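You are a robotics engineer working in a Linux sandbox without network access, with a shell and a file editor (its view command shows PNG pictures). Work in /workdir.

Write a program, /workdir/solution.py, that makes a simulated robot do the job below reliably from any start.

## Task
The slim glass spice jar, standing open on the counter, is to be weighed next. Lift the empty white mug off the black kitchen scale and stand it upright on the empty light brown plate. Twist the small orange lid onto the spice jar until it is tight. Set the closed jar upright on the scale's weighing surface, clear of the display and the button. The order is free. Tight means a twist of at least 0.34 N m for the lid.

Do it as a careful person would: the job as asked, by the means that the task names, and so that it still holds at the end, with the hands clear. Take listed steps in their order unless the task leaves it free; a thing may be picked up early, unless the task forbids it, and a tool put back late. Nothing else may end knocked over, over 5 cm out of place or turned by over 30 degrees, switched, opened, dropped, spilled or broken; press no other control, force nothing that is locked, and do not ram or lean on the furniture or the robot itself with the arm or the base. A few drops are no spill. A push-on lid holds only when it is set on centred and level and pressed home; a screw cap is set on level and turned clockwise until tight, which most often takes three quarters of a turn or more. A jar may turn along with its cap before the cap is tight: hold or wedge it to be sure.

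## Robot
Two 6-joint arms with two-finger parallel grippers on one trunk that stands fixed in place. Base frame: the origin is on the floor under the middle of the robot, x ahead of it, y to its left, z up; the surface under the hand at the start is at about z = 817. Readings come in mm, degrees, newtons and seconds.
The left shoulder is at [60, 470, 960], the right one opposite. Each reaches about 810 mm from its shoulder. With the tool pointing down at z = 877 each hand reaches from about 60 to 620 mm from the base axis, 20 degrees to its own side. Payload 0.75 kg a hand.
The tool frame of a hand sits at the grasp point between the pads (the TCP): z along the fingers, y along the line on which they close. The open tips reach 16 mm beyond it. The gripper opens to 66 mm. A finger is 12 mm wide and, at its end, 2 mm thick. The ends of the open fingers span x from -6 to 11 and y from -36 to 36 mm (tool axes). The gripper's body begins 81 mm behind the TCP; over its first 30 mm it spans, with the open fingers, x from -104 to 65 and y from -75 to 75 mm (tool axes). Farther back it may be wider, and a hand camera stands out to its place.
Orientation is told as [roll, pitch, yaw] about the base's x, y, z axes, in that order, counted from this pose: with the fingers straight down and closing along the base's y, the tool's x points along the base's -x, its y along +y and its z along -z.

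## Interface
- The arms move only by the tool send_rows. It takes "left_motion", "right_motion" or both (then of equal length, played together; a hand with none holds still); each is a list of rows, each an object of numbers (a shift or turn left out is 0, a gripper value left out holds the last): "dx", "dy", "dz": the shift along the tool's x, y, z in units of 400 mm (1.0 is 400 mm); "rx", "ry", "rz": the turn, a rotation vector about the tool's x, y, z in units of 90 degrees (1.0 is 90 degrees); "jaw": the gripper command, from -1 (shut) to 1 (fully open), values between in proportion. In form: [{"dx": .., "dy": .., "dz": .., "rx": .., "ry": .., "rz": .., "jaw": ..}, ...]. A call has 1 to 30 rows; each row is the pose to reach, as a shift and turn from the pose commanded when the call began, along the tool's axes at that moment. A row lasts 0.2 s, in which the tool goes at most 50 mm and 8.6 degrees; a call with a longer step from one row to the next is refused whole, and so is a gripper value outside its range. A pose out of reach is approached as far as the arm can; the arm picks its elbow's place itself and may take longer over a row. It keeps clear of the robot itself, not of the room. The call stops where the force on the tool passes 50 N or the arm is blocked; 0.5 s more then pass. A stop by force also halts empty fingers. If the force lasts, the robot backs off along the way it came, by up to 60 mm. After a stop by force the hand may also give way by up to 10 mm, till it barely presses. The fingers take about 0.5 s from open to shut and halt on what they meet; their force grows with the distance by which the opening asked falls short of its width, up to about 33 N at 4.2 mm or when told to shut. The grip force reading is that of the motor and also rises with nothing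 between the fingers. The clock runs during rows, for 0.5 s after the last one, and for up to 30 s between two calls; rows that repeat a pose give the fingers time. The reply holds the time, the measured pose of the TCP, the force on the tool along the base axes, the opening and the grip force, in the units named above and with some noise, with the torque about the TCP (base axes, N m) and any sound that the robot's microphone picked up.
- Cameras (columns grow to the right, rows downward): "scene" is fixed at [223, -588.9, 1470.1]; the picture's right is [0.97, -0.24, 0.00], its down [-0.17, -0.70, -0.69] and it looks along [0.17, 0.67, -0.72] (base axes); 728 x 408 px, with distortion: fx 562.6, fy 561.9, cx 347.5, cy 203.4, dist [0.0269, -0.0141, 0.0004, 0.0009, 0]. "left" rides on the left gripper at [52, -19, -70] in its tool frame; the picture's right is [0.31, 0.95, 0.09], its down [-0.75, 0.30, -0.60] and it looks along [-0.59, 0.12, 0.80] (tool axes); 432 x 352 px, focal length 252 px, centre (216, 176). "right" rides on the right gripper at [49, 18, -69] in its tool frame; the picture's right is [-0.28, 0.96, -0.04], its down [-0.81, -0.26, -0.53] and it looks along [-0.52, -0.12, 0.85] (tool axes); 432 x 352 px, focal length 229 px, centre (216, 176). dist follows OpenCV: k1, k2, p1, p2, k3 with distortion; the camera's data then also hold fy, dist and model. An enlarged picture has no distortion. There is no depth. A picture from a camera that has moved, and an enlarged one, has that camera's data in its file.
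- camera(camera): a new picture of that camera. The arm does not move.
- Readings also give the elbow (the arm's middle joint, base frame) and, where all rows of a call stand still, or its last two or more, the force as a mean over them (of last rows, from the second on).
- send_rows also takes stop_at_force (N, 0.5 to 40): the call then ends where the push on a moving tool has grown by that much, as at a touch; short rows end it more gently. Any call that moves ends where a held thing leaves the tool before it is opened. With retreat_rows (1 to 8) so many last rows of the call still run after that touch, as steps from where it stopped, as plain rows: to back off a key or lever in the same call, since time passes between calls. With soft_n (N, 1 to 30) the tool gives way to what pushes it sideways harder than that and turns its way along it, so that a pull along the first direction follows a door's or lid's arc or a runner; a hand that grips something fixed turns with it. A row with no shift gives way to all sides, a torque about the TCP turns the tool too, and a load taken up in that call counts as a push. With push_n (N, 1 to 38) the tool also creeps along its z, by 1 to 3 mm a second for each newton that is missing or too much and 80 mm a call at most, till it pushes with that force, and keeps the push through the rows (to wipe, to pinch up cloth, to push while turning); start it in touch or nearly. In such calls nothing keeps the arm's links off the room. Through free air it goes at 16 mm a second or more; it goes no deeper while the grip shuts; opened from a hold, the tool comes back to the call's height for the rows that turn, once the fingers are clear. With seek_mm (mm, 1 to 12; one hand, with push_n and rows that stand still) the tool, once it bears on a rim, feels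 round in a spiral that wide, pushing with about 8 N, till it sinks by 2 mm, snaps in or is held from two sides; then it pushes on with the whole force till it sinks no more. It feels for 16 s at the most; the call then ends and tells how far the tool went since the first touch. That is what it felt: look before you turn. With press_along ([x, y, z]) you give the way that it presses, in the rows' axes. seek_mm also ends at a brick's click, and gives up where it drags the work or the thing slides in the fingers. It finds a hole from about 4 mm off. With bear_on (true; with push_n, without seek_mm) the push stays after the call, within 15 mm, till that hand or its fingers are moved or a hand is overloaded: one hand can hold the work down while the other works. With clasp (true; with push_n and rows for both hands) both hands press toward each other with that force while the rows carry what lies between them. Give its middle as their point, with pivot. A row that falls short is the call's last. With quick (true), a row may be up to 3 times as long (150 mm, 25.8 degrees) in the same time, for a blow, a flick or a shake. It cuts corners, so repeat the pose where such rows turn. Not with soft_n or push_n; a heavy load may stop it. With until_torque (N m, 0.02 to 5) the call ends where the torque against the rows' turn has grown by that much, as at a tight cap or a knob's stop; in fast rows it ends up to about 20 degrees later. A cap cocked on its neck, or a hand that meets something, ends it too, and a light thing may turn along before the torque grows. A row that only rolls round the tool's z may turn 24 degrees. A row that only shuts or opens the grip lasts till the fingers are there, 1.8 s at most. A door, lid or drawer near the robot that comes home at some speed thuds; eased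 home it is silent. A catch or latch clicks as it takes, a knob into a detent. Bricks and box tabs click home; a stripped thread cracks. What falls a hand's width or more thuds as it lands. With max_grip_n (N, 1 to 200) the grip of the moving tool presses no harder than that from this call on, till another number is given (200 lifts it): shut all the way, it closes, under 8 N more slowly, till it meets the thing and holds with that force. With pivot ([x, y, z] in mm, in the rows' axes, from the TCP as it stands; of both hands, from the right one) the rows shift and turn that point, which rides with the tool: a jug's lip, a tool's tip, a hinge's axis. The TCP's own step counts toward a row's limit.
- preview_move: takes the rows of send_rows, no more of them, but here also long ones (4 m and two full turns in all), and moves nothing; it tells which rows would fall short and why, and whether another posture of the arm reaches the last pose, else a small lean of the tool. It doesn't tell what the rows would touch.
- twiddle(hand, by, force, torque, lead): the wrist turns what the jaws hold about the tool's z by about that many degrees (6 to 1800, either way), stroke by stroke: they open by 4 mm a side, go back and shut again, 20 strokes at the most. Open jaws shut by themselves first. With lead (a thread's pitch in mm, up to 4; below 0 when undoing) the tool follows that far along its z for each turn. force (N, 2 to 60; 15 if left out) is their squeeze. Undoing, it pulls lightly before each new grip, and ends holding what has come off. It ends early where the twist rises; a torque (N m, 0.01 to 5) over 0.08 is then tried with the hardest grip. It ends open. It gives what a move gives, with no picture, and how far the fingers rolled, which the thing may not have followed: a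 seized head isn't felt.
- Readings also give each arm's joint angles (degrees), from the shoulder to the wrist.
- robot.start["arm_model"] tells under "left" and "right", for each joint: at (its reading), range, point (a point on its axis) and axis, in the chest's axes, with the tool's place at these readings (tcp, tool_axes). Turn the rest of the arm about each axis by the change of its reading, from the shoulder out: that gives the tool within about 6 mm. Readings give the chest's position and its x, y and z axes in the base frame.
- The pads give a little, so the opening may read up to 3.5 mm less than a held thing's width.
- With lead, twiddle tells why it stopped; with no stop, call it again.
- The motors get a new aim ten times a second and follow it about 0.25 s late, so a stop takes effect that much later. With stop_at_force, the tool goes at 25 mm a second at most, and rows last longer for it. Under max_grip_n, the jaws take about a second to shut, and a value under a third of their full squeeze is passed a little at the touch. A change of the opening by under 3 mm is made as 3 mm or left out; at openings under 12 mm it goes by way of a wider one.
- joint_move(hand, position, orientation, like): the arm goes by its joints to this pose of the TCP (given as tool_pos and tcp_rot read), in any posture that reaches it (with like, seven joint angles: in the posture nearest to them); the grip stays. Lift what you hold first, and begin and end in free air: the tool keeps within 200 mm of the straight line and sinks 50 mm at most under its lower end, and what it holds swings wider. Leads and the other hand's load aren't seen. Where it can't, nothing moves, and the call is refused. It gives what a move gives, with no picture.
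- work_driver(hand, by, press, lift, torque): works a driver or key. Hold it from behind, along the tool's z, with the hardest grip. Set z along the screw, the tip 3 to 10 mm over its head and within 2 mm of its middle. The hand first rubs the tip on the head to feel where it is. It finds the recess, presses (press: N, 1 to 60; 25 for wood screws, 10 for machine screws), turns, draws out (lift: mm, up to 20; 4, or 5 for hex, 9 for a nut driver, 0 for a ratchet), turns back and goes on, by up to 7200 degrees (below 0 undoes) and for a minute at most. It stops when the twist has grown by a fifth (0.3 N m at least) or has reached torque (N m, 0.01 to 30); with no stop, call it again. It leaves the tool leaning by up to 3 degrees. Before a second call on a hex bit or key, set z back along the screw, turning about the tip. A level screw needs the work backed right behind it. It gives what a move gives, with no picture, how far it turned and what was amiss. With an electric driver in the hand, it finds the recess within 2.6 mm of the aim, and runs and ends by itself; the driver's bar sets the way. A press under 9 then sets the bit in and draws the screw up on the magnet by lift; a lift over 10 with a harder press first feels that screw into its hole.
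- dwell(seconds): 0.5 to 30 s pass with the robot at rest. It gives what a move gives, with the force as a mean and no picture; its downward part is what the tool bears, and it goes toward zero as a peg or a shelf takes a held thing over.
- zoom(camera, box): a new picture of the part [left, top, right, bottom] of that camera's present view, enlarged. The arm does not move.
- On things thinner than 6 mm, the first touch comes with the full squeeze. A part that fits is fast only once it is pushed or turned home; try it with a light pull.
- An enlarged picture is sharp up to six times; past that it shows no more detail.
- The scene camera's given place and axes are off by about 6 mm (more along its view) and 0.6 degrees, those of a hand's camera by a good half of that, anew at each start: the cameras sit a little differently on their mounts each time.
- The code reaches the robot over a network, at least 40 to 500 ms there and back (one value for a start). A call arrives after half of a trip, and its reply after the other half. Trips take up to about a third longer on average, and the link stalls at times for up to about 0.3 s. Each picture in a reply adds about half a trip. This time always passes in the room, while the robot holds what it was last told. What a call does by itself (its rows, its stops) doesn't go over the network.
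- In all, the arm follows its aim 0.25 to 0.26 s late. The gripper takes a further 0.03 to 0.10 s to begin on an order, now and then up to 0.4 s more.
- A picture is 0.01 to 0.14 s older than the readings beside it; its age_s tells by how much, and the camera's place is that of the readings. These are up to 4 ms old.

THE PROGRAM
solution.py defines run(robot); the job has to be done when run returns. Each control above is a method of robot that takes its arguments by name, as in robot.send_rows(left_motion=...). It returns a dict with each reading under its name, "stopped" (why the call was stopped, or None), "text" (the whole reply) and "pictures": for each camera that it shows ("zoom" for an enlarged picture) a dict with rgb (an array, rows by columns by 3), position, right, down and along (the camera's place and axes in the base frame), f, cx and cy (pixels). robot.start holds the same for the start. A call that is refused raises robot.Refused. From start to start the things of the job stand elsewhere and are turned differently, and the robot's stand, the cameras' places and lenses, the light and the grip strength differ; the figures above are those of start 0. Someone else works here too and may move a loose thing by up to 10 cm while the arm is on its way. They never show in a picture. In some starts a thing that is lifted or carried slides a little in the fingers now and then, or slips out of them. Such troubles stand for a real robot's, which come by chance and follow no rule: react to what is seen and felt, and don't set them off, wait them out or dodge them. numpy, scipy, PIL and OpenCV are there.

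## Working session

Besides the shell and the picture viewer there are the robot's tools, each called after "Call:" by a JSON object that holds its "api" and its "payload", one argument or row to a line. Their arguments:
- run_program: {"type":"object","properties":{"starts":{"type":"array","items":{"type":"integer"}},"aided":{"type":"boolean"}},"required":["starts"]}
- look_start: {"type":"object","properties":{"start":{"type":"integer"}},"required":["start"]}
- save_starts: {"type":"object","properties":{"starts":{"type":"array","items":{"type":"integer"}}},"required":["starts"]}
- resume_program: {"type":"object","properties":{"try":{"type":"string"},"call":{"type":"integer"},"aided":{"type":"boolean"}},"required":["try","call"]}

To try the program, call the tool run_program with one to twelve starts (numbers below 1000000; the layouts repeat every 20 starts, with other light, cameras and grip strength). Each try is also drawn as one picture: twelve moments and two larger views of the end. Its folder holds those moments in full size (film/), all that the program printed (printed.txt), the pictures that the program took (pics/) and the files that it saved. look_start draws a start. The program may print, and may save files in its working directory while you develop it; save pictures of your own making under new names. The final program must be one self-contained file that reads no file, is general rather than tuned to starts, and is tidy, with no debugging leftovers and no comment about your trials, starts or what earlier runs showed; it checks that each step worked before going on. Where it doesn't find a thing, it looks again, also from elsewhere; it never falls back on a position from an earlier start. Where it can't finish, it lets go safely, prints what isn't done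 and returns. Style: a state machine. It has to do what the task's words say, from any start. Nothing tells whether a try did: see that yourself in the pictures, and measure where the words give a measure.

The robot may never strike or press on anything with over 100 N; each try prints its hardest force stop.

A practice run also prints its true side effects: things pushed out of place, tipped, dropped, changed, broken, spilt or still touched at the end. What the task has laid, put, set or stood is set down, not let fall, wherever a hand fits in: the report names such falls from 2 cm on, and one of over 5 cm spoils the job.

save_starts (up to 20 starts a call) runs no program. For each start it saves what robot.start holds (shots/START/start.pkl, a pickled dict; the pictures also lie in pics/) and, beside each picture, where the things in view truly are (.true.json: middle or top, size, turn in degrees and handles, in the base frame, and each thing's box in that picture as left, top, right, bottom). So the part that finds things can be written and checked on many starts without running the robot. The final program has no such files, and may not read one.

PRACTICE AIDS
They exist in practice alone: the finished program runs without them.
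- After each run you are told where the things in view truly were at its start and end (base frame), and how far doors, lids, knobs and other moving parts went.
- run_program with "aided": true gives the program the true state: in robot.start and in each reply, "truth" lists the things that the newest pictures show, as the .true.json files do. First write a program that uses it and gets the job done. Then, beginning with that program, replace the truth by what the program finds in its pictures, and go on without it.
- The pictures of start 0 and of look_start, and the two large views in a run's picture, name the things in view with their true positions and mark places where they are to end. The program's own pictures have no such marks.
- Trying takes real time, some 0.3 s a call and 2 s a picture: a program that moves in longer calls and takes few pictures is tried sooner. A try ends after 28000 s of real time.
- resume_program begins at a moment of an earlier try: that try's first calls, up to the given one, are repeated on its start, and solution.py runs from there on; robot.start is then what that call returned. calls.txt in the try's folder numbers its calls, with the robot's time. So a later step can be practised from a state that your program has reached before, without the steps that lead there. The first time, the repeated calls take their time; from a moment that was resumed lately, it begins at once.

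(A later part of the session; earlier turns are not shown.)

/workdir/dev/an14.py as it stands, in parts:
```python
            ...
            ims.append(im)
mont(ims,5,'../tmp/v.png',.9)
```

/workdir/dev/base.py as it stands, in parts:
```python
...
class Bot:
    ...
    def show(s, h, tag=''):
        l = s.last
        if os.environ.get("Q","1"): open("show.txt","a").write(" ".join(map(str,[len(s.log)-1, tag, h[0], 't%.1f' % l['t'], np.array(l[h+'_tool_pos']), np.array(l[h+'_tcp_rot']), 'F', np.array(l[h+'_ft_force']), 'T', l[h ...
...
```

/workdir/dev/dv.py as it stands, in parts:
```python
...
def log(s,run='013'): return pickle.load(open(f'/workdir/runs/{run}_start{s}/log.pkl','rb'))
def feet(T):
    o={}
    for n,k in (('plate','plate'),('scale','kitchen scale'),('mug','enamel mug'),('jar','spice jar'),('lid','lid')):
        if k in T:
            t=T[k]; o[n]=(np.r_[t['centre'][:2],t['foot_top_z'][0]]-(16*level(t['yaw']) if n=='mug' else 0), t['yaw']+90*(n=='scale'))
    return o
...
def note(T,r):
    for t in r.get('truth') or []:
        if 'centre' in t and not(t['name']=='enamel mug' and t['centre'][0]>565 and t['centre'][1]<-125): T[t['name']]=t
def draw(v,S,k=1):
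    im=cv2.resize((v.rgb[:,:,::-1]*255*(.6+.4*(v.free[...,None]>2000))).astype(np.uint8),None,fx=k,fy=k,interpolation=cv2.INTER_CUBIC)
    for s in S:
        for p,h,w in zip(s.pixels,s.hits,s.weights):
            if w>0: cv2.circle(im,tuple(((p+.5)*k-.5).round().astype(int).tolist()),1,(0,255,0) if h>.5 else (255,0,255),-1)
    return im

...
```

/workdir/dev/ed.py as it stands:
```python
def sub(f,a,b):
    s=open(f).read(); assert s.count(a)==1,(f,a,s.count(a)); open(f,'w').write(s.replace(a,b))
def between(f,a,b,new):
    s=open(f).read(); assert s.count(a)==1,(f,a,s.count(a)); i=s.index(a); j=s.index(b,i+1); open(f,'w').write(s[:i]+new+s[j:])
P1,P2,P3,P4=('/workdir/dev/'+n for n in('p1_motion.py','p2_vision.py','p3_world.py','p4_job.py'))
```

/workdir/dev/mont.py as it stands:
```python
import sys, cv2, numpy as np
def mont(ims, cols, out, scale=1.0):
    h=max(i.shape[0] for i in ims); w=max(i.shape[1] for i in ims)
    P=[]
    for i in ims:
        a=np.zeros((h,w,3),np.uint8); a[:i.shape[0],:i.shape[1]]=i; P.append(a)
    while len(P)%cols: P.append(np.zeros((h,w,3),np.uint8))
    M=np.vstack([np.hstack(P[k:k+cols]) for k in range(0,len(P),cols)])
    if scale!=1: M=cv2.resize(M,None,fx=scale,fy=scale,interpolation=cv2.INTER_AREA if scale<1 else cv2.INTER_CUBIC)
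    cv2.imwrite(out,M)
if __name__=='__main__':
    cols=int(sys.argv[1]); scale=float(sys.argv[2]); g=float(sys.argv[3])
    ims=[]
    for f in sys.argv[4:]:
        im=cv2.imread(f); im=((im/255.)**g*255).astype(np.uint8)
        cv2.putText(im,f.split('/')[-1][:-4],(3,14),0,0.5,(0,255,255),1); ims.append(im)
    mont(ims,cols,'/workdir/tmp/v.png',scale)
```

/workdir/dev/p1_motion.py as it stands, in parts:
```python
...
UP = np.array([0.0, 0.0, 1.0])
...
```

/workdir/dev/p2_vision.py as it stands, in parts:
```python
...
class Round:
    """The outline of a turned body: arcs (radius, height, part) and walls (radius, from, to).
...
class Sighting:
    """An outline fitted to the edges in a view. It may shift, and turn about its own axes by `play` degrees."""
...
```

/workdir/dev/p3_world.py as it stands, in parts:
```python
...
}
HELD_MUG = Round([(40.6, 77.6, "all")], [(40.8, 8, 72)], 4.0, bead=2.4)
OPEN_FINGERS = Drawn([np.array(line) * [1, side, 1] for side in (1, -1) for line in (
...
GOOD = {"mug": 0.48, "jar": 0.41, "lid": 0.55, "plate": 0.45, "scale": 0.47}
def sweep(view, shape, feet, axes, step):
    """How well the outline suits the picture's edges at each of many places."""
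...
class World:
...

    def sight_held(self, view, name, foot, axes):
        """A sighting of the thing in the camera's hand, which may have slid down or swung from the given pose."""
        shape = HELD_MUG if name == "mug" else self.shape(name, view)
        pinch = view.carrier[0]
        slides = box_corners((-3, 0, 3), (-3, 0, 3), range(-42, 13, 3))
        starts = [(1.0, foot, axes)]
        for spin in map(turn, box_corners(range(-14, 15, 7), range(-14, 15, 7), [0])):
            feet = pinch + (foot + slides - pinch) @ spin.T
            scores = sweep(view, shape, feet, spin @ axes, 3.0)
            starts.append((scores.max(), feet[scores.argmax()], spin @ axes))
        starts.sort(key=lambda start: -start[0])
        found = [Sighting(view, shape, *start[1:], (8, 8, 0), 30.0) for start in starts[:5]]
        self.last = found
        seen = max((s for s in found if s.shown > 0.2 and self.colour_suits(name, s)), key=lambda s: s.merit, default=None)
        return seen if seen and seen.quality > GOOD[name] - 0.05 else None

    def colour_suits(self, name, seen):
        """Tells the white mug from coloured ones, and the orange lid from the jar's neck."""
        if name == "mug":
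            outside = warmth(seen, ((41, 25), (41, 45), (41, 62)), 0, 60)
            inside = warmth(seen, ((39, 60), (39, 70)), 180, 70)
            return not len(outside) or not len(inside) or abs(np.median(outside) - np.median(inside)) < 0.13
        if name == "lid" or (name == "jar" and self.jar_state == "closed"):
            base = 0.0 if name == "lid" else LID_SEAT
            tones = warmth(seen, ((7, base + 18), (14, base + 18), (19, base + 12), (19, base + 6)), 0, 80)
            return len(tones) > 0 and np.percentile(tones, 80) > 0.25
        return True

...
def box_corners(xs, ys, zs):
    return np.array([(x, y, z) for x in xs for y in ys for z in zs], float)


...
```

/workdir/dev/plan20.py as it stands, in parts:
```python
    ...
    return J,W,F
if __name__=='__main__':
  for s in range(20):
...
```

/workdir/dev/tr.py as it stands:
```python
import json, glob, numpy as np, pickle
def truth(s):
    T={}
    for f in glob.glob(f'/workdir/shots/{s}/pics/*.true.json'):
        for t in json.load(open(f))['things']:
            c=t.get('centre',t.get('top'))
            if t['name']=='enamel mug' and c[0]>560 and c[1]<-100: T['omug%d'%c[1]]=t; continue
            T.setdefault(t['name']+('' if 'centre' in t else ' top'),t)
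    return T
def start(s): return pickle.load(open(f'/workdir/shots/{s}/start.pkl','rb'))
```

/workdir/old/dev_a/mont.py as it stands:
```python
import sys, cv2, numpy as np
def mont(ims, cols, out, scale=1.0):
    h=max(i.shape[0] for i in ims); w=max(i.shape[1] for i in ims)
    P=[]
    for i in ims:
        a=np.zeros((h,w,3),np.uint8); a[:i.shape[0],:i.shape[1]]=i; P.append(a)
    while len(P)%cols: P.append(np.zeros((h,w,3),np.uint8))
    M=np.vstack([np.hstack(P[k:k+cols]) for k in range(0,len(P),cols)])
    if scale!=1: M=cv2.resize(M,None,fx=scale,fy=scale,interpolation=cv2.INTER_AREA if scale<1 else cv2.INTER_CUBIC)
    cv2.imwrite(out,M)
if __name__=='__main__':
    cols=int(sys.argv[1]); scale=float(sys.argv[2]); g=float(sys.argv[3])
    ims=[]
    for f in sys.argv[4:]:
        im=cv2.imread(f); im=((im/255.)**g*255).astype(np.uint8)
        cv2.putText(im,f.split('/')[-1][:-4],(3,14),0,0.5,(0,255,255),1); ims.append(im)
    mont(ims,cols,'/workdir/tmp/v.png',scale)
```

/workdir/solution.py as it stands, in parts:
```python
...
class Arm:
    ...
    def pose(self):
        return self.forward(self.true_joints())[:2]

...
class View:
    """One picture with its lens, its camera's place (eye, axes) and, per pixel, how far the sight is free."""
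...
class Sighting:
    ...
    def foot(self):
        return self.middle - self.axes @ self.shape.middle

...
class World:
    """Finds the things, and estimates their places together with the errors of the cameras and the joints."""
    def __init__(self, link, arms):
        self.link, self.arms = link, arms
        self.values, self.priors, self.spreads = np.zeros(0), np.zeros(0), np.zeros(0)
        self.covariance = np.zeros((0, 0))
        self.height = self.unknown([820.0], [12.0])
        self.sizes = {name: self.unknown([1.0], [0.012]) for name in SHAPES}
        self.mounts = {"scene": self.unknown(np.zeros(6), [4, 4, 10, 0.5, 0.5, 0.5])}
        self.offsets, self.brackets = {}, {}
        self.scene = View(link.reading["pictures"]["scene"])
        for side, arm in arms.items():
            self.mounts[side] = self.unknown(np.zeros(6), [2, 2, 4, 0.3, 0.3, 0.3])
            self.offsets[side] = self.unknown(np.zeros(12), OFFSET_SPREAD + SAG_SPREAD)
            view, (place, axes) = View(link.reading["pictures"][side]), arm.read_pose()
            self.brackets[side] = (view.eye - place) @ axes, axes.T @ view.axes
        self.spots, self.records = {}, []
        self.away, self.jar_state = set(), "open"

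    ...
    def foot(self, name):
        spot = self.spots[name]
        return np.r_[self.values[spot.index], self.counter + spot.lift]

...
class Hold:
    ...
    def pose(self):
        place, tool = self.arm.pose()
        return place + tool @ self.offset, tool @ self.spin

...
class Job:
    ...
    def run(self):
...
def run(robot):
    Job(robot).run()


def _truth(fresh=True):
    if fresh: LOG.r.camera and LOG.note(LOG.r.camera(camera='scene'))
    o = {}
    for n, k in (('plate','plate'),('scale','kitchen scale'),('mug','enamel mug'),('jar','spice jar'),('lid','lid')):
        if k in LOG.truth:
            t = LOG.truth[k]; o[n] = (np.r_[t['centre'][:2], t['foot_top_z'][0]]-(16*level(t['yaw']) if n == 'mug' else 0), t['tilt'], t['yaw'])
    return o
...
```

Call:
{"api": "run_program", "payload": {
  "starts": [23,32,35,34,58,48],
  "aided": true
}}

```text
start 23: the program ran to its end; ended at 296 s after 200 calls; force stops 0; side effects: none; picture: runs/016_start23/film.png
truly, at the start (base frame, mm): enamel mug middle [442.0, -50.0, 885.0], turned 75.0 degrees; plate top [533.0, 205.0, 836.0], turned -117.0 degrees; spice jar middle [330.0, -174.0, 877.0], turned -164.0 degrees; kitchen scale tare button middle [323.0, -91.0, 846.0], slid to -0.0 (shut 0.0, open 2.0); kitchen scale middle [421.0, -60.0, 836.0], turned -105.0 degrees; lid middle [433.0, -245.0, 836.0], turned 125.0 degrees; plate middle [533.0, 205.0, 839.0], turned -117.0 degrees; enamel mug middle [601.0, -295.0, 867.0], turned 146.0 degrees; enamel mug middle [597.0, -420.0, 867.0], turned -144.0 degrees
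truly, at the end (base frame, mm): enamel mug middle [540.0, 215.0, 876.0], turned 76.0 degrees; spice jar middle [440.0, -68.0, 895.0], turned -169.0 degrees; kitchen scale pan top [438.0, -65.0, 845.0], turned -105.0 degrees; kitchen scale tare button middle [323.0, -91.0, 846.0], slid to -0.0 (shut 0.0, open 2.0); lid middle [440.0, -68.0, 940.0], turned -144.0 degrees; dish brush middle [306.0, -671.0, 847.0], turned 75.0 degrees; plate middle [536.0, 203.0, 839.0], turned -117.0 degrees; kitchen scale middle [421.0, -60.0, 836.0], turned -105.0 degrees; enamel mug middle [601.0, -295.0, 867.0], turned 146.0 degrees; enamel mug middle [597.0, -420.0, 867.0], turned -144.0 degrees; teaspoon middle [587.0, -174.0, 834.0], turned 45.0 degrees
truly, parts that move: kitchen scale tare button slides from 0 (shut) to 2 (open) mm: -0 at the start, -0 to -0 on the way, -0 at the end; toaster browning dial turns from 0 (shut) to 250 (open) degrees: 100 at the start, 100 to 100 on the way, 100 at the end; toaster lever slides from 0 (shut) to 76 (open) mm: -0 at the start, -0 to -0 on the way, -0 at the end; kettle switch turns from 0 (shut) to 14 (open) degrees: 0 at the start, 0 to 0 on the way, 0 at the end; utensil drawer slides from 0 (shut) to 380 (open) mm: 0 at the start, 0 to 0 on the way, 0 at the end; kettle lid turns from 0 (shut) to 82 (open) degrees: -0 at the start, -0 to -0 on the way, -0 at the end; toaster cancel button slides from 0 (shut) to 2 (open) mm: -0 at the start, -0 to -0 on the way, -0 at the end; timer dial turns from 0 (shut) to 355 (open) degrees: 0 at the start, 0 to 0 on the way, 0 at the end
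The job is done.

start 32: the program ran to its end; ended at 111 s after 92 calls; force stops 0; side effects: spare mug tipped; spare mug is still touched; picture: runs/016_start32/film.png
truly, at the start (base frame, mm): enamel mug middle [419.0, 74.0, 874.0], turned 98.0 degrees; plate top [359.0, 333.0, 825.0], turned -132.0 degrees; spice jar middle [405.0, -68.0, 866.0], turned -30.0 degrees; kitchen scale tare button middle [326.0, -10.0, 836.0], slid to -0.0 (shut 0.0, open 2.0); kitchen scale middle [404.0, 56.0, 825.0], turned -82.0 degrees; plate middle [359.0, 333.0, 828.0], turned -132.0 degrees; lid middle [520.0, -89.0, 825.0], turned 152.0 degrees; teaspoon middle [583.0, -1.0, 824.0], turned 106.0 degrees; enamel mug middle [635.0, -145.0, 856.0], turned 157.0 degrees
truly, at the end (base frame, mm): enamel mug middle [353.0, 363.0, 871.0], turned 56.0 degrees; plate top [359.0, 333.0, 825.0], turned -132.0 degrees; spice jar middle [405.0, -68.0, 866.0], turned -30.0 degrees; kitchen scale pan top [422.0, 59.0, 834.0], turned -82.0 degrees; plate middle [359.0, 333.0, 828.0], turned -132.0 degrees; kitchen scale middle [404.0, 56.0, 825.0], turned -82.0 degrees; measuring jug middle [553.0, 569.0, 889.0], turned -18.0 degrees; dish brush middle [410.0, -619.0, 836.0], turned 91.0 degrees; teaspoon middle [583.0, -1.0, 824.0], turned 106.0 degrees; lid middle [520.0, -89.0, 825.0], turned 152.0 degrees; timer dial middle [744.0, 366.0, 864.0], turned to 0.0 degrees (shut 0.0, open 355.0); kitchen timer middle [744.0, 366.0, 834.0], turned -65.0 degrees
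truly, parts that move: kitchen scale tare button slides from 0 (shut) to 2 (open) mm: -0 at the start, -0 to -0 on the way, -0 at the end; toaster browning dial turns from 0 (shut) to 250 (open) degrees: 100 at the start, 100 to 100 on the way, 100 at the end; toaster cancel button slides from 0 (shut) to 2 (open) mm: -0 at the start, -0 to -0 on the way, -0 at the end; utensil drawer slides from 0 (shut) to 380 (open) mm: 0 at the start, 0 to 0 on the way, 0 at the end; kettle switch turns from 0 (shut) to 14 (open) degrees: 0 at the start, 0 to 0 on the way, 0 at the end; toaster lever slides from 0 (shut) to 76 (open) mm: -0 at the start, -0 to -0 on the way, -0 at the end; timer dial turns from 0 (shut) to 355 (open) degrees: 0 at the start, 0 to 0 on the way, 0 at the end
place_mug: the left arm cannot reach [374. 296. 947.]
recover: the left arm cannot reach [374. 296. 947.]
recover: the left arm cannot reach [374. 295. 947.]
give_up: the left arm cannot reach [374. 295. 947.]
Not done: twist the lid on tight; set the jar on the scale

start 35: the program ran to its end; ended at 335 s after 229 calls; force stops 0; side effects: none; picture: runs/016_start35/film.png
truly, at the start (base frame, mm): enamel mug middle [478.0, -5.0, 887.0], turned 90.0 degrees; plate top [527.0, 235.0, 838.0], turned 13.0 degrees; spice jar middle [349.0, -147.0, 879.0], turned 119.0 degrees; kitchen scale pan top [478.0, -20.0, 847.0], turned -90.0 degrees; lid middle [445.0, -191.0, 838.0], turned 83.0 degrees; kitchen scale tare button middle [374.0, -74.0, 848.0], slid to -0.0 (shut 0.0, open 2.0); kitchen scale middle [460.0, -20.0, 838.0], turned -90.0 degrees; enamel mug middle [639.0, -252.0, 869.0], turned 146.0 degrees; plate middle [527.0, 235.0, 841.0], turned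 13.0 degrees; enamel mug middle [634.0, -377.0, 869.0], turned -144.0 degrees
truly, at the end (base frame, mm): enamel mug middle [526.0, 247.0, 878.0], turned 88.0 degrees; spice jar middle [479.0, -20.0, 897.0], turned 122.0 degrees; kitchen scale pan top [478.0, -20.0, 847.0], turned -90.0 degrees; plate middle [527.0, 235.0, 841.0], turned 13.0 degrees; kitchen scale tare button middle [374.0, -74.0, 848.0], slid to -0.0 (shut 0.0, open 2.0); dish brush middle [349.0, -691.0, 849.0], turned 85.0 degrees; lid middle [479.0, -20.0, 942.0], turned 161.0 degrees; enamel mug middle [634.0, -377.0, 869.0], turned -144.0 degrees; kitchen scale middle [460.0, -20.0, 838.0], turned -90.0 degrees; enamel mug middle [639.0, -252.0, 869.0], turned 146.0 degrees; measuring jug middle [639.0, 506.0, 902.0], turned -52.0 degrees
truly, parts that move: kitchen scale tare button slides from 0 (shut) to 2 (open) mm: -0 at the start, -0 to -0 on the way, -0 at the end; toaster browning dial turns from 0 (shut) to 250 (open) degrees: 100 at the start, 100 to 100 on the way, 100 at the end; toaster cancel button slides from 0 (shut) to 2 (open) mm: -0 at the start, -0 to -0 on the way, -0 at the end; utensil drawer slides from 0 (shut) to 380 (open) mm: 0 at the start, 0 to 0 on the way, 0 at the end; toaster lever slides from 0 (shut) to 76 (open) mm: -0 at the start, -0 to -0 on the way, -0 at the end; kettle switch turns from 0 (shut) to 14 (open) degrees: 0 at the start, 0 to 0 on the way, 0 at the end; timer dial turns from 0 (shut) to 355 (open) degrees: 0 at the start, 0 to 0 on the way, 0 at the end; right hob knob turns from 0 (shut) to 175 (open) degrees: 0 at the start, 0 to 0 on the way, 0 at the end
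The job is done.

start 34: the program ran to its end; ended at 350 s after 223 calls; force stops 0; side effects: none; picture: runs/016_start34/film.png
truly, at the start (base frame, mm): enamel mug middle [408.0, -35.0, 887.0], turned 85.0 degrees; plate top [366.0, 180.0, 838.0], turned 79.0 degrees; spice jar middle [278.0, -186.0, 879.0], turned -40.0 degrees; kitchen scale tare button middle [298.0, -95.0, 849.0], slid to -0.0 (shut 0.0, open 2.0); kitchen scale middle [389.0, -49.0, 838.0], turned -95.0 degrees; plate middle [366.0, 180.0, 841.0], turned 79.0 degrees; lid middle [444.0, -256.0, 838.0], turned 55.0 degrees; teaspoon middle [548.0, -79.0, 837.0], turned 79.0 degrees; enamel mug middle [577.0, -288.0, 869.0], turned 148.0 degrees
truly, at the end (base frame, mm): enamel mug middle [367.0, 190.0, 878.0], turned 84.0 degrees; spice jar middle [407.0, -53.0, 897.0], turned -40.0 degrees; kitchen scale pan top [407.0, -50.0, 847.0], turned -95.0 degrees; plate middle [366.0, 179.0, 841.0], turned 79.0 degrees; kitchen scale tare button middle [298.0, -95.0, 849.0], slid to -0.0 (shut 0.0, open 2.0); lid middle [407.0, -53.0, 942.0], turned 160.0 degrees; enamel mug middle [577.0, -288.0, 869.0], turned 148.0 degrees; enamel mug middle [576.0, -413.0, 869.0], turned -142.0 degrees; kitchen scale middle [389.0, -49.0, 838.0], turned -95.0 degrees; measuring jug middle [592.0, 435.0, 902.0], turned -124.0 degrees
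truly, parts that move: kitchen scale tare button slides from 0 (shut) to 2 (open) mm: -0 at the start, -0 to -0 on the way, -0 at the end; toaster browning dial turns from 0 (shut) to 250 (open) degrees: 100 at the start, 100 to 100 on the way, 100 at the end; toaster cancel button slides from 0 (shut) to 2 (open) mm: -0 at the start, -0 to -0 on the way, -0 at the end; toaster lever slides from 0 (shut) to 76 (open) mm: -0 at the start, -0 to -0 on the way, -0 at the end; kettle switch turns from 0 (shut) to 14 (open) degrees: 0 at the start, 0 to 0 on the way, 0 at the end; utensil drawer slides from 0 (shut) to 380 (open) mm: 0 at the start, 0 to 0 on the way, 0 at the end; timer dial turns from 0 (shut) to 355 (open) degrees: 0 at the start, 0 to 0 on the way, 0 at the end; right hob knob turns from 0 (shut) to 175 (open) degrees: 0 at the start, 0 to 0 on the way, 0 at the end
The job is done.

start 58: the program ran to its end; ended at 272 s after 249 calls; force stops 0; side effects: none; picture: runs/016_start58/film.png
truly, at the start (base frame, mm): enamel mug middle [471.0, 19.0, 873.0], turned 89.0 degrees; plate top [538.0, 250.0, 824.0], turned -9.0 degrees; spice jar middle [428.0, -151.0, 865.0], turned 160.0 degrees; kitchen scale pan top [471.0, 4.0, 833.0], turned -91.0 degrees; lid middle [486.0, -203.0, 824.0], turned 137.0 degrees; kitchen scale tare button middle [366.0, -50.0, 834.0], slid to -0.0 (shut 0.0, open 2.0); kitchen scale middle [453.0, 4.0, 824.0], turned -91.0 degrees; plate middle [538.0, 250.0, 827.0], turned -9.0 degrees; enamel mug middle [664.0, -242.0, 855.0], turned 147.0 degrees; teaspoon middle [645.0, -103.0, 822.0], turned 135.0 degrees; enamel mug middle [661.0, -367.0, 855.0], turned -143.0 degrees; dish brush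 middle [388.0, -631.0, 835.0], turned 91.0 degrees
truly, at the end (base frame, mm): enamel mug middle [536.0, 255.0, 864.0], turned 85.0 degrees; spice jar middle [471.0, 0.0, 883.0], turned 159.0 degrees; kitchen scale pan top [471.0, 4.0, 833.0], turned -91.0 degrees; dish brush middle [388.0, -631.0, 835.0], turned 91.0 degrees; plate middle [539.0, 250.0, 827.0], turned -9.0 degrees; kitchen scale tare button middle [366.0, -50.0, 834.0], slid to -0.0 (shut 0.0, open 2.0); lid middle [471.0, 0.0, 928.0], turned -109.0 degrees; kitchen scale middle [453.0, 4.0, 824.0], turned -91.0 degrees
truly, parts that move: kitchen scale tare button slides from 0 (shut) to 2 (open) mm: -0 at the start, -0 to -0 on the way, -0 at the end; toaster browning dial turns from 0 (shut) to 250 (open) degrees: 100 at the start, 100 to 100 on the way, 100 at the end; toaster cancel button slides from 0 (shut) to 2 (open) mm: -0 at the start, -0 to -0 on the way, -0 at the end; utensil drawer slides from 0 (shut) to 380 (open) mm: 0 at the start, 0 to 0 on the way, 0 at the end; toaster lever slides from 0 (shut) to 76 (open) mm: -0 at the start, -0 to -0 on the way, -0 at the end; timer dial turns from 0 (shut) to 355 (open) degrees: 0 at the start, 0 to 0 on the way, 0 at the end
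The job is done.

start 48: the program ran to its end; ended at 231 s after 212 calls; force stops 0; side effects: none; picture: runs/016_start48/film.png
truly, at the start (base frame, mm): enamel mug middle [477.0, -31.0, 885.0], turned 68.0 degrees; plate top [560.0, 154.0, 836.0], turned -5.0 degrees; spice jar middle [385.0, -185.0, 877.0], turned 66.0 degrees; kitchen scale tare button middle [354.0, -57.0, 846.0], slid to -0.0 (shut 0.0, open 2.0); kitchen scale middle [455.0, -38.0, 836.0], turned -112.0 degrees; plate middle [560.0, 154.0, 839.0], turned -5.0 degrees; lid middle [550.0, -227.0, 836.0], turned 119.0 degrees; teaspoon middle [644.0, -148.0, 834.0], turned 36.0 degrees; enamel mug middle [646.0, -309.0, 867.0], turned 145.0 degrees
truly, at the end (base frame, mm): enamel mug middle [571.0, 147.0, 876.0], turned 32.0 degrees; plate top [560.0, 154.0, 836.0], turned -5.0 degrees; spice jar middle [474.0, -51.0, 895.0], turned 66.0 degrees; kitchen scale pan top [471.0, -45.0, 845.0], turned -112.0 degrees; kitchen scale tare button middle [354.0, -57.0, 846.0], slid to -0.0 (shut 0.0, open 2.0); lid middle [474.0, -51.0, 940.0], turned -136.0 degrees; dish brush middle [348.0, -684.0, 847.0], turned 99.0 degrees; plate middle [560.0, 154.0, 839.0], turned -5.0 degrees; kitchen scale middle [455.0, -38.0, 836.0], turned -112.0 degrees; enamel mug middle [646.0, -309.0, 867.0], turned 145.0 degrees; enamel mug middle [641.0, -434.0, 867.0], turned -145.0 degrees
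truly, parts that move: kitchen scale tare button slides from 0 (shut) to 2 (open) mm: -0 at the start, -0 to -0 on the way, -0 at the end; toaster browning dial turns from 0 (shut) to 250 (open) degrees: 100 at the start, 100 to 100 on the way, 100 at the end; toaster cancel button slides from 0 (shut) to 2 (open) mm: -0 at the start, -0 to -0 on the way, -0 at the end; toaster lever slides from 0 (shut) to 76 (open) mm: -0 at the start, -0 to -0 on the way, -0 at the end; utensil drawer slides from 0 (shut) to 380 (open) mm: 0 at the start, 0 to 0 on the way, 0 at the end; kettle switch turns from 0 (shut) to 14 (open) degrees: 0 at the start, 0 to 0 on the way, 0 at the end; timer dial turns from 0 (shut) to 355 (open) degrees: 0 at the start, 0 to 0 on the way, 0 at the end
The job is done.
```

```bash
cd /workdir; cat > dev/w.sh <<'E'
#!/bin/sh
# compact watch lines
for d in "$@"; do echo "== $d"; grep "watch\|grip left" runs/$d/show.txt | sed 's/  */ /g; s/ watch//; s/\[ */[/; s/\. */ /4g; s/ tilt /\//; s/ low / /; s/ true / t/' | tr '\n' '|'; echo; done
E
sh dev/w.sh 016_start32 016_start48 016_start23 016_start58
```

```text
== 016_start32
31 grip left 2.4 32.8|34 mug q59 sh21 w 6.2 30/6 t39 2 [8. 9.]|36 mug NONE q56 sh19 w 2.4 38/0 t33 6 [5. 7.]|38 mug NONE q57 sh19 w 2.4 40/0 t34 6 [4. 7.]|40 mug q46 sh24 w 2.4 27/15 t33 6 [25. 4.]|42 mug NONE q41 sh31 w 2.4 38/0 t31 15 [15. 10.]|45 mug NONE q41 sh31 w 2.4 37/0 t30 15 [15. 10.]|47 mug NONE q43 sh31 w 2.4 39/0 t32 15 [15. 9.]|49 mug NONE q38 sh31 w 2.4 39/0 t32 15 [15. 9.]|51 mug q44 sh31 w 2.4 26/7 t32 15 [22. 10.]|53 mug q48 sh29 w 2.4 43/1 t41 22 [14. 11.]|56 mug q50 sh28 w 2.4 37/0 t33 22 [15. 10.]|58 mug q49 sh26 w 2.4 44/5 t34 22 [13. 2.]|60 mug q56 sh26 w 2.4 28/11 t24 22 [25. 18.]|62 mug q60 sh25 w 2.4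 37/0 t27 30 [19. 13.]|65 mug q65 sh22 w 2.4 40/16 t27 30 [36. 2.]|67 mug q64 sh24 w 2.4 36/21 t18 43 [43. -9.]|75 mug q76 sh27 w 2.4 12/19 t-8 60 [50. -1.]|
== 016_start48
33 grip left 6.2 33.0|36 mug q56 sh20 w 6.2 20/16 t40 0 [-14. 11.]|38 mug q60 sh20 w 6.2 36/1 t35 16 [-3. 5.]|40 mug q43 sh21 w 6.2 24/15 t36 16 [-29. 18.]|42 mug q49 sh26 w 10.9 26/16 t22 25 [3. -3.]|44 mug q50 sh28 w 5.0 39/11 t42 23 [-3. 21.]|47 mug q50 sh28 w 5.0 36/0 t39 24 [-3. 10.]|49 mug q49 sh28 w 5.0 36/0 t38 23 [-3. 10.]|51 mug q48 sh28 w 5.0 34/7 t43 17 [-9. 13.]|53 mug q48 sh28 w 5.0 29/7 t40 16 [-10. 13.]|55 mug q49 sh28 w 5.0 32/7 t42 17 [-8. 20.]|57 mug q48 sh28 w 5.0 33/7 t43 17 [-7. 20.]|59 mug q46 sh29 w 5.0 31/7 t42 16 [-8. 19.]|61 mug q48 sh27 w 5.0 33/6 t43 17 [-8. 9.]|63 mug q47 sh30 w 4.3 32/5 t42 18 [-5. 5.]|94 grip left 41.2 33.3|107 lid q88 sh61 w 37.9 125/2 t123 0 [2. -2.]|188 jar q60 sh62 w 41.0 29/0 t27 1 [1. -1.]|190 jar q59 sh63 w 41.0 27/0 t26 1 [2. -1.]|192 jar q47 sh81 w 41.0 37/4 t31 1 [2. -2.]|194 jar q48 sh81 w 41.0 29/2 t23 2 [4. -1.]|196 jar q47 sh80 w 41.0 31/2 t24 2 [3. -1.]|198 jar q52 sh69 w 41.0 26/4 t23 2 [-1. 1.]|200 jar q54 sh69 w 41.0 30/3 t25 2 [-1. 1.]|
== 016_start23
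28 grip left 3.6 33.0|31 mug NONE q76 sh15 w 3.6 37/0 t38 1 [2. 0.]|33 mug NONE q78 sh16 w 3.6 34/1 t35 0 [2. -1.]|35 mug NONE q76 sh15 w 3.6 35/1 t35 0 [2. -1.]|37 mug NONE q76 sh16 w 3.6 38/0 t37 1 [2. -1.]|39 mug NONE q78 sh16 w 3.6 38/0 t37 1 [2. -2.]|41 mug NONE q68 sh17 w 3.6 38/0 t37 1 [2. -2.]|43 mug NONE q73 sh15 w 3.6 36/1 t37 1 [1. -1.]|45 mug NONE q74 sh15 w 3.6 38/0 t37 2 [2. -1.]|47 mug NONE q77 sh15 w 3.6 36/1 t36 1 [2. -1.]|49 mug NONE q80 sh14 w 3.6 37/1 t37 1 [2. -2.]|51 mug NONE q75 sh14 w 3.6 35/1 t35 1 [1. -2.]|53 mug NONE q76 sh15 w 3.6 37/1 t37 1 [2. -1.]|81 grip left 41.3 33.4|95 lid q93 sh64 w 37.7 124/1 t123 1 [2. -2.]|174 jar q70 sh63 w 40.9 31/0 t29 1 [3. -1.]|177 jar q70 sh64 w 40.9 32/0 t30 1 [3. -1.]|179 jar q71 sh63 w 40.9 31/0 t29 0 [3. -1.]|181 jar q67 sh63 w 40.9 31/0 t29 1 [3. -2.]|183 jar q65 sh63 w 40.9 31/0 t30 1 [3. -2.]|185 jar q57 sh67 w 40.9 31/0 t30 0 [4. -2.]|187 jar q60 sh67 w 40.9 31/0 t30 1 [3. -2.]|
== 016_start58
25 grip left 4.1 32.7|28 mug NONE q82 sh6 w 4.1 39/0 t40 1 [4. 4.]|30 mug NONE q82 sh6 w 4.1 34/1 t34 1 [4. 4.]|32 mug NONE q83 sh6 w 4.1 39/0 t39 1 [4. 3.]|34 mug NONE q87 sh6 w 4.1 38/0 t37 1 [4. 3.]|36 mug NONE q88 sh6 w 4.1 40/0 t39 1 [4. 3.]|38 mug NONE q89 sh6 w 4.1 38/0 t38 1 [4. 4.]|40 mug NONE q94 sh6 w 4.1 38/0 t38 1 [4. 3.]|42 mug NONE q91 sh6 w 4.1 36/0 t37 1 [4. 4.]|44 mug NONE q94 sh8 w 4.1 40/0 t37 1 [4. 4.]|46 mug NONE q60 sh6 w 3.8 38/0 t36 1 [4. 4.]|48 mug NONE q81 sh8 w 3.8 37/0 t35 1 [4. 4.]|86 jar q74 sh83 w 42.4 10/0 t11 0 [2. 1.]|88 jar q73 sh83 w 42.4 15/0 t15 0 [2. 1.]|123 grip left 42.0 32.9|136 lid q93 sh58 w 37.5 125/2 t124 0 [2. 0.]|222 jar q66 sh60 w 42.0 30/0 t28 2 [2. 0.]|225 jar q65 sh60 w 42.0 33/0 t32 1 [3. 0.]|227 jar q67 sh60 w 42.0 27/0 t26 1 [3. 0.]|230 jar q67 sh61 w 42.0 31/0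 t30 1 [2. 1.]|232 jar q64 sh62 w 42.0 34/0 t32 2 [3. 0.]|234 jar q61 sh63 w 42.0 32/0 t30 1 [3. 0.]|236 jar q61 sh63 w 42.0 30/0 t29 1 [3. 0.]|
```

```bash
cd /workdir && python3 dev/mont.py 4 0.85 0.8 runs/016_start32/v{034,036,040}h.jpg runs/016_start48/v{036,038,044}h.jpg runs/016_start23/v033h.jpg runs/016_start58/v030h.jpg $(ls runs/016_start34/*h.jpg | sed -n '2p;8p') $(ls runs/016_start35/*h.jpg | sed -n '2p;9p'); python3 dev/inh.py 016 23,32,34,35,48,58 | grep -v " lid " | cut -c1-110
```

```text
-- 016 23
28 t59 l mug rows 1 tcp [382. -96. 906.] d(base) grip tilt 1 foot 845.0 w 3.6  
46 t81 l mug rows 3 tcp [470. 108. 924.] d(base) [3. 1. 1.] tilt 1 foot 863.0 w 3.6  
81 t128 l jar rows 1 tcp [ 331. -170.  887.] d(base) grip tilt 0 foot 827.0 w 41.3  
191 t282 l jar rows 1 tcp [438. -62. 908.] d(base) [ 1.  1. -3.] tilt 2 foot 845.0 w 40.9  
-- 016 32
31 t53 l mug rows 1 tcp [330.  15. 895.] d(base) grip tilt 2 foot 834.0 w 2.4  
35 t57 l mug rows 2 tcp [324.  14. 926.] d(base) grip tilt 6 foot 849.0 w 2.4  
41 t62 l mug rows 3 tcp [319.  62. 935.] d(base) [-0. -0. -6.] tilt 15 foot 847.0 w 2.4  
52 t73 l mug rows 2 tcp [321. 167. 950.] d(base) [-1.  1.  1.] tilt 22 foot 856.0 w 2.4  
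61 t82 l mug rows 2 tcp [323. 247. 946.] d(base) [-2.  1.  0.] tilt 30 foot 843.0 w 2.4  
66 t86 l mug rows 3 tcp [322. 299. 939.] d(base) [0. 1. 2.] tilt 43 foot 834.0 w 2.4  
69 t89 l mug rows 4 tcp [326. 296. 928.] d(base) [ 0. -1. -0.] tilt 59 foot 826.0 w 2.4  
-- 016 34
27 t63 l mug rows 1 tcp [376. -73. 907.] d(base) grip tilt 0 foot 847.0 w 4.6  
93 t162 l jar rows 1 tcp [ 277. -181.  896.] d(base) grip tilt 1 foot 832.0 w 42.1  
-- 016 35
26 t57 l mug rows 1 tcp [453. -44. 904.] d(base) grip tilt 1 foot 847.0 w 5.3  
46 t81 l mug rows 3 tcp [492. 183. 923.] d(base) [ 1.  3. -1.] tilt 1 foot 865.0 w 5.3  
91 t146 l jar rows 1 tcp [ 356. -136.  886.] d(base) grip tilt 0 foot 829.0 w 42.0  
-- 016 48
33 t53 l mug rows 1 tcp [444. -74. 907.] d(base) grip tilt 1 foot 845.0 w 6.2  
37 t56 l mug rows 3 tcp [445. -73. 934.] d(base) [ 0. -1.  0.] tilt 15 foot 863.0 w 6.2  
43 t61 l mug rows 3 tcp [459. -60. 941.] d(base) grip tilt 23 foot 869.0 w 5.0  
50 t67 l mug rows 3 tcp [490.  18. 941.] d(base) [0. 1. 1.] tilt 17 foot 870.0 w 5.0  
65 t77 l mug rows 1 tcp [531. 125. 931.] d(base) [ 2. -2.  0.] tilt 18 foot 860.0 w 4.3  
67 t78 l mug rows 1 tcp [531. 124. 924.] d(base) [ 2. -2. -0.] tilt 21 foot 851.0 w 3.4  
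94 t107 l jar rows 1 tcp [ 381. -183.  884.] d(base) grip tilt 0 foot 827.0 w 41.2  
201 t219 l jar rows 1 tcp [465. -44. 908.] d(base) [0. 1. 0.] tilt 3 foot 851.0 w 41.0  
-- 016 58
25 t46 l mug rows 1 tcp [443. -25. 890.] d(base) grip tilt 0 foot 833.0 w 4.1  
43 t60 l mug rows 3 tcp [496. 171. 912.] d(base) [ 3.  1. -1.] tilt 2 foot 852.0 w 4.1  
84 t100 r jar rows 1 tcp [ 426. -151.  893.] d(base) grip tilt 0 foot 815.0 w 42.4  
123 t139 l jar rows 1 tcp [ 418. -151.  872.] d(base) grip tilt 0 foot 815.0 w 42.0  
```

View /workdir/tmp/v.png

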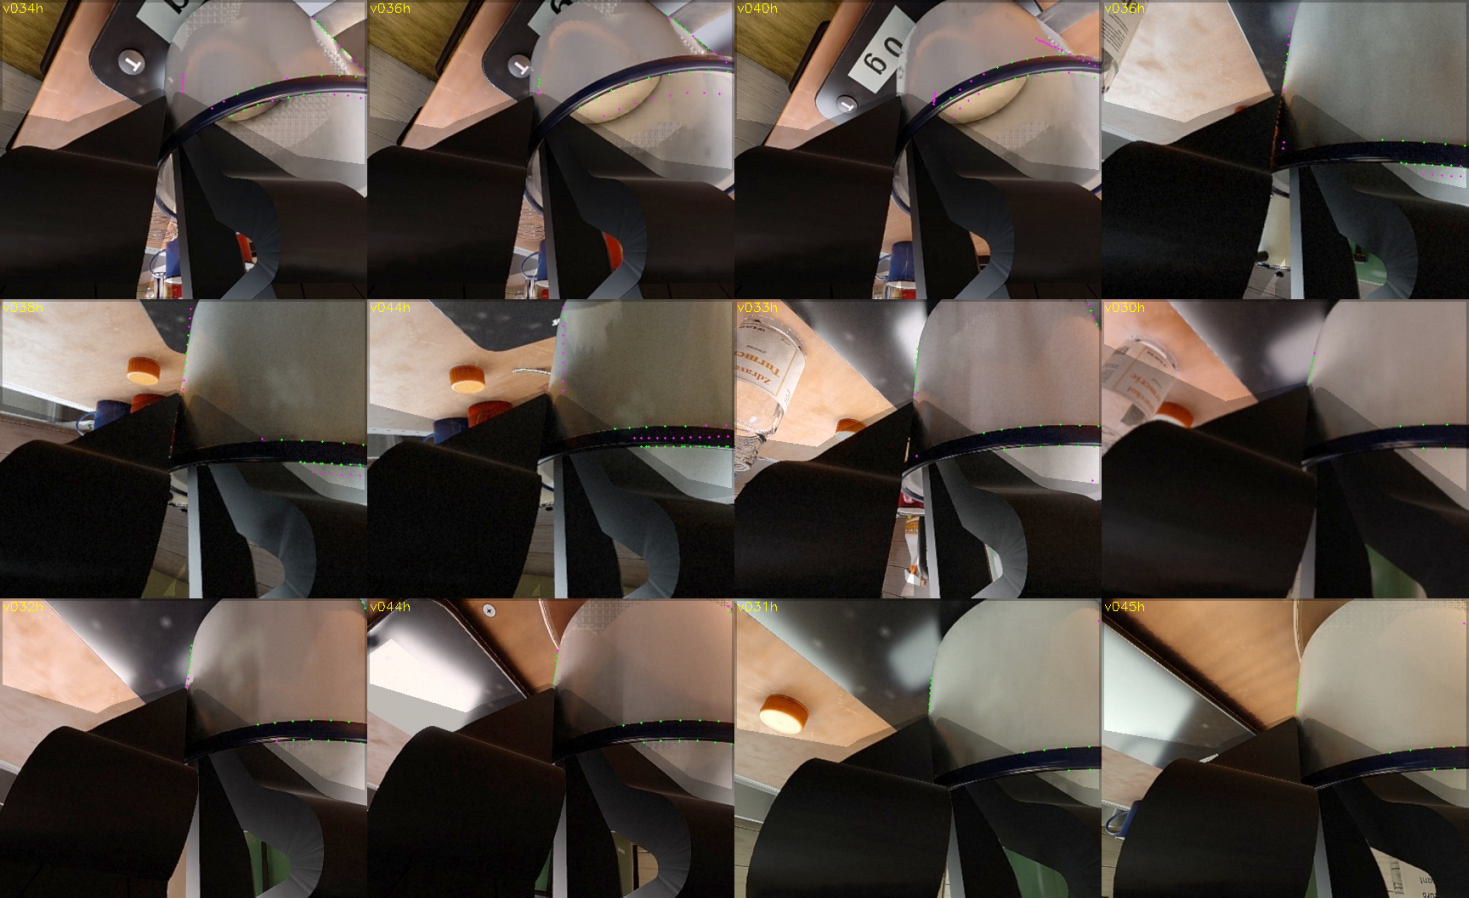

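```bash
cd /workdir/dev && cat > replay.py <<'E'
# exact replay of a run with its own solution.py; saves every view with the state of knowledge and the truth
import sys,pickle,os,numpy as np,cv2,io,contextlib
from multiprocessing import Pool
cv2.setNumThreads(1)
def one(d):
    import dv
    src=open(f'/workdir/runs/{d}/solution.py').read(); G={'trace':lambda *a:None}; exec(src[:src.index('def _truth')],G)
    L=pickle.load(open(f'/workdir/runs/{d}/log.pkl','rb')); T={}; dv.note(T,L[0][2]); out=[]
    class R:
        start=L[0][2]; i=0
        class Refused(Exception): pass
        def __getattr__(s,name):
            def f(**kw):
                R.i+=1; assert L[R.i][0]==name,(R.i,name); dv.note(T,L[R.i][2]); return L[R.i][2]
            return f
    W=G['World']; pic=W.picture; J=G['Job'](R())
    def picture(w,camera,box=None):
        v=pic(w,camera,box); p=L[R.i][2]['pictures']['zoom' if box else camera]
        out.append(dict(tag=d[1:4]+d[9:]+'_%d'%R.i+camera[0],cam=camera,p=p,eye=v.eye,axes=v.axes,free=v.free.astype(np.float16),carrier=v.carrier,true=dv.feet(T),tilt={n:T[k]['tilt'] for n,k in(('mug','enamel mug'),('jar','spice jar'),('lid','lid')) if k in T},
            est={n:(w.foot(n),w.spots[n].yaw) for n in w.spots},away=set(w.away),state=w.jar_state,counter=w.counter,holds={a.side:(h.name,*h.pose(),a.pose()) for a,h in J.holds.items()})); return v
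    W.picture=picture
    try:
        with contextlib.redirect_stdout(io.StringIO()): J.run()
    except Exception as e: print(d,repr(e))
    pickle.dump(out,open(f'/workdir/tmp/views/{d}.pkl','wb'))
if __name__=='__main__':
    os.makedirs('/workdir/tmp/views',exist_ok=True); Pool(2).map(one,[os.path.basename(d) for d in sys.argv[1:]],1)
E
cat >> dv.py <<'E'
def views(pat='*'):
    for f in sorted(glob.glob(f'/workdir/tmp/views/{pat}.pkl')):
        for c in pickle.load(open(f,'rb')): yield c
def mkview(c):
    v=View(c['p']); v.eye,v.axes,v.carrier,v.tag=c['eye'],c['axes'],c['carrier'],c['tag']; v.free=c['free'].astype(np.float32); return v
def bare(c):
    w=World.__new__(World); w.values=np.array([c['counter']]); w.height=np.array([0]); w.jar_state=c['state']; return w
E
export OMP_NUM_THREADS=1; time python3 replay.py ../runs/016_*; du -sh ../tmp/views
```

```text
236M	../tmp/views
real	1m25.983s
user	2m36.931s
sys	0m5.127s
```

```bash
cd /workdir/dev && python3 - <<'E'
from ed import *
between(P3,'    def sight_held(','    def colour_suits(','''    def sight_held(self, view, name, foot, axes):
        """A sighting of the thing in the camera's hand, which may have slid down from the given pose."""
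        shape, play = (MUG_RIM, 0) if name == "mug" else (self.shape(name, view), 6)
        feet = foot + box_corners(range(-6, 7, 3), range(-6, 7, 3), np.arange(-45, 8, 1.5))
        scores, found = sweep(view, shape, feet, axes, 2.0), []
        for _ in range(6):
            start = feet[scores.argmax()]
            scores[np.linalg.norm(feet - start, axis=1) < 5] = -1
            found.append(Sighting(view, shape, start, axes, (play, play, 0), reach=3.0))
        self.last = found
        found = [s for s in found if s.shown > 0.2 and np.linalg.norm((s.middle - foot - axes @ shape.middle)[:2]) < 15
                 and s.quality > GOOD[name] - 0.05 and (name == "mug" or self.colour_suits(name, s))]
        return max(found, key=lambda s: s.merit, default=None)

''')
sub(P3,'HELD_MUG = Round([(40.6, 77.6, "all")], [(40.8, 8, 72)], 4.0, bead=2.4)','MUG_RIM = Round([(40.6, 77.6, "near")], [], 2.5, bead=2.4)')
E
cat > an20.py <<'E'
from dv import *
name=sys.argv[1]; first={}; row={}; ims=[]
for c in views(sys.argv[2] if len(sys.argv)>2 else '*'):
    h=c['holds'].get(c['cam'])
    if not h or h[0]!=name or name not in c['away']: continue
    key=c['tag'].split('_')[0]+c['tag'].split('_')[1]+c['cam'][0]; p,m=h[3]
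    if key not in first: first[key]=((h[1]-p)@m,m.T@h[2])
    foot,axes=p+m@first[key][0],m@first[key][1]
    v=mkview(c); w=bare(c); o=[]
    for up in (0,25):
        s=w.sight_held(v,name,foot+up*UP,axes); o.append(s)
    s=o[0]; tz=c['true'][name][0][2]-c['true']['scale'][0][2]
    row.setdefault(key,[]).append('%.0f(%.0f)q%.0f/%.0f%s'%((s.foot-foot)[2],tz-(foot[2]-c['counter']),100*s.quality,100*s.shown,'' if o[1] and abs(o[1].foot[2]-s.foot[2])<3 else '!') if s else 'NONE')
    if len(row[key]) in(2,5): im=draw(v,[s or w.last[0]]); cv2.putText(im,c['tag'],(2,12),0,.45,(0,255,255),1); ims.append(im)
for k,r in row.items(): print(k,*r[:12])
mont(ims[:20],5,'../tmp/v.png',.68)
E
python3 an20.py jar; python3 an20.py lid;  python3 an20.py mug
```

```text
1623l -3(-3)q69/63 -3(-2)q65/60 -2(-2)q71/63 -2(-2)q67/63 -2(-1)q64/63 -2(-1)q65/64 -2(-1)q67/63
1634l -2(1)q65/60 -2(0)q71/60 -1(1)q64/60 -1(-0)q67/60 -1(1)q69/58 -1(-0)q69/60 -2(0)q67/60 -1(-1)q70/60
1635l -30(-32)q53/63! -34(-35)q66/53! -34(-33)q66/53! -34(-34)q64/54! -34(-33)q64/52! -34(-34)q68/53! -34(-34)q65/53! -35(-34)q66/53! -35(-34)q63/53!
1648l -3(-2)q64/57 -3(-1)q65/58 -2(-2)q57/63 -3(-2)q62/59 -0(-3)q62/62 -2(-1)q64/59 -1(-3)q55/63
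1658r 2(1)q75/83! 1(0)q75/83
1658l -1(-2)q66/60 -1(-1)q65/60 -1(-1)q69/60 -1(-1)q68/61 -2(-2)q62/59 -0(-2)q62/62 -1(-1)q62/61
1623r 1(-1)q93/65 1(-1)q92/64
1634r 0(1)q92/63 0(1)q92/63
1635r 1(-1)q94/63 1(-1)q93/63
1648r 1(-2)q89/61 1(-2)q89/61
1658r 2(-0)q93/58 2(1)q93/58
1623l -1(1)q92/28 -2(1)q90/29 -2(-0)q90/29 -2(-1)q90/28 -2(-1)q93/26 -3(-1)q85/32 -2(0)q93/27 -2(-1)q89/28 -1(-1)q90/27 -2(-1)q94/26 -2(-1)q95/26 -1(-0)q95/26
1632l -7(-1)q59/49 -17(-12)q56/62 -16(-12)q57/62 -15(-12)q57/61 -23(-21)q52/70 -21(-22)q52/71 -28(-22)q54/75! -33(-22)q54/75! -27(-22)q55/74! -29(-25)q54/74! -24(-27)q54/73 -28(-27)q54/75
1634l -3(1)q96/24 -4(1)q94/25 -4(1)q95/25 -4(0)q92/25 -4(1)q92/25 -5(-0)q92/25 -4(-1)q91/25 -4(-0)q92/25 -4(-1)q92/25 -4(-1)q92/25
1635l NONE NONE NONE NONE NONE NONE NONE NONE NONE NONE NONE
1648l NONE NONE NONE NONE -3(-26)q80/25 -3(-21)q88/25 -3(-22)q86/25 -4(-17)q92/25 -3(-15)q95/25 -4(-17)q93/25 -4(-16)q94/25 -4(-15)q94/25
1658l NONE NONE NONE NONE NONE NONE NONE NONE NONE NONE NONE
```

```bash
cd /workdir/dev && sed -i 's/if s.shown > 0.2 and np/if s.shown > 0.1 and np/' p3_world.py && python3 an20.py mug
```

```text
1623l -1(1)q92/28 -2(1)q90/29 -2(-0)q90/29 -2(-1)q90/28 -2(-1)q93/26 -3(-1)q85/32 -2(0)q93/27 -2(-1)q89/28 -1(-1)q90/27 -2(-1)q94/26 -2(-1)q95/26 -1(-0)q95/26
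1632l -7(-1)q59/49 -17(-12)q56/62 -16(-12)q57/62 -15(-12)q57/61 -23(-21)q52/70 -21(-22)q52/71 -28(-22)q54/75! -33(-22)q54/75! -27(-22)q55/74! -29(-25)q54/74! -24(-27)q54/73 -28(-27)q54/75
1634l -3(1)q96/24 -4(1)q94/25 -4(1)q95/25 -4(0)q92/25 -4(1)q92/25 -5(-0)q92/25 -4(-1)q91/25 -4(-0)q92/25 -4(-1)q92/25 -4(-1)q92/25
1635l -1(-0)q98/15 -1(0)q97/15 -1(0)q97/16 -1(-0)q97/14 -0(-0)q97/14 -1(0)q98/14 -1(0)q98/14 -1(-1)q97/15 -1(-1)q97/15 -1(0)q97/15 -1(-1)q98/15
1648l -0(0)q95/19 0(-14)q91/19 1(-15)q94/19 NONE -3(-26)q80/25 -3(-21)q88/25 -3(-22)q86/25 -4(-17)q92/25 -3(-15)q95/25 -4(-17)q93/25 -4(-16)q94/25 -4(-15)q94/25
1658l -2(1)q98/13 -4(-0)q97/15 -4(0)q98/15 -4(-1)q98/15 -4(-1)q98/15 -4(-0)q97/15 -3(0)q97/15 -4(0)q97/15 -5(-3)q97/17 -5(-3)q97/17 -5(-2)q96/17
```

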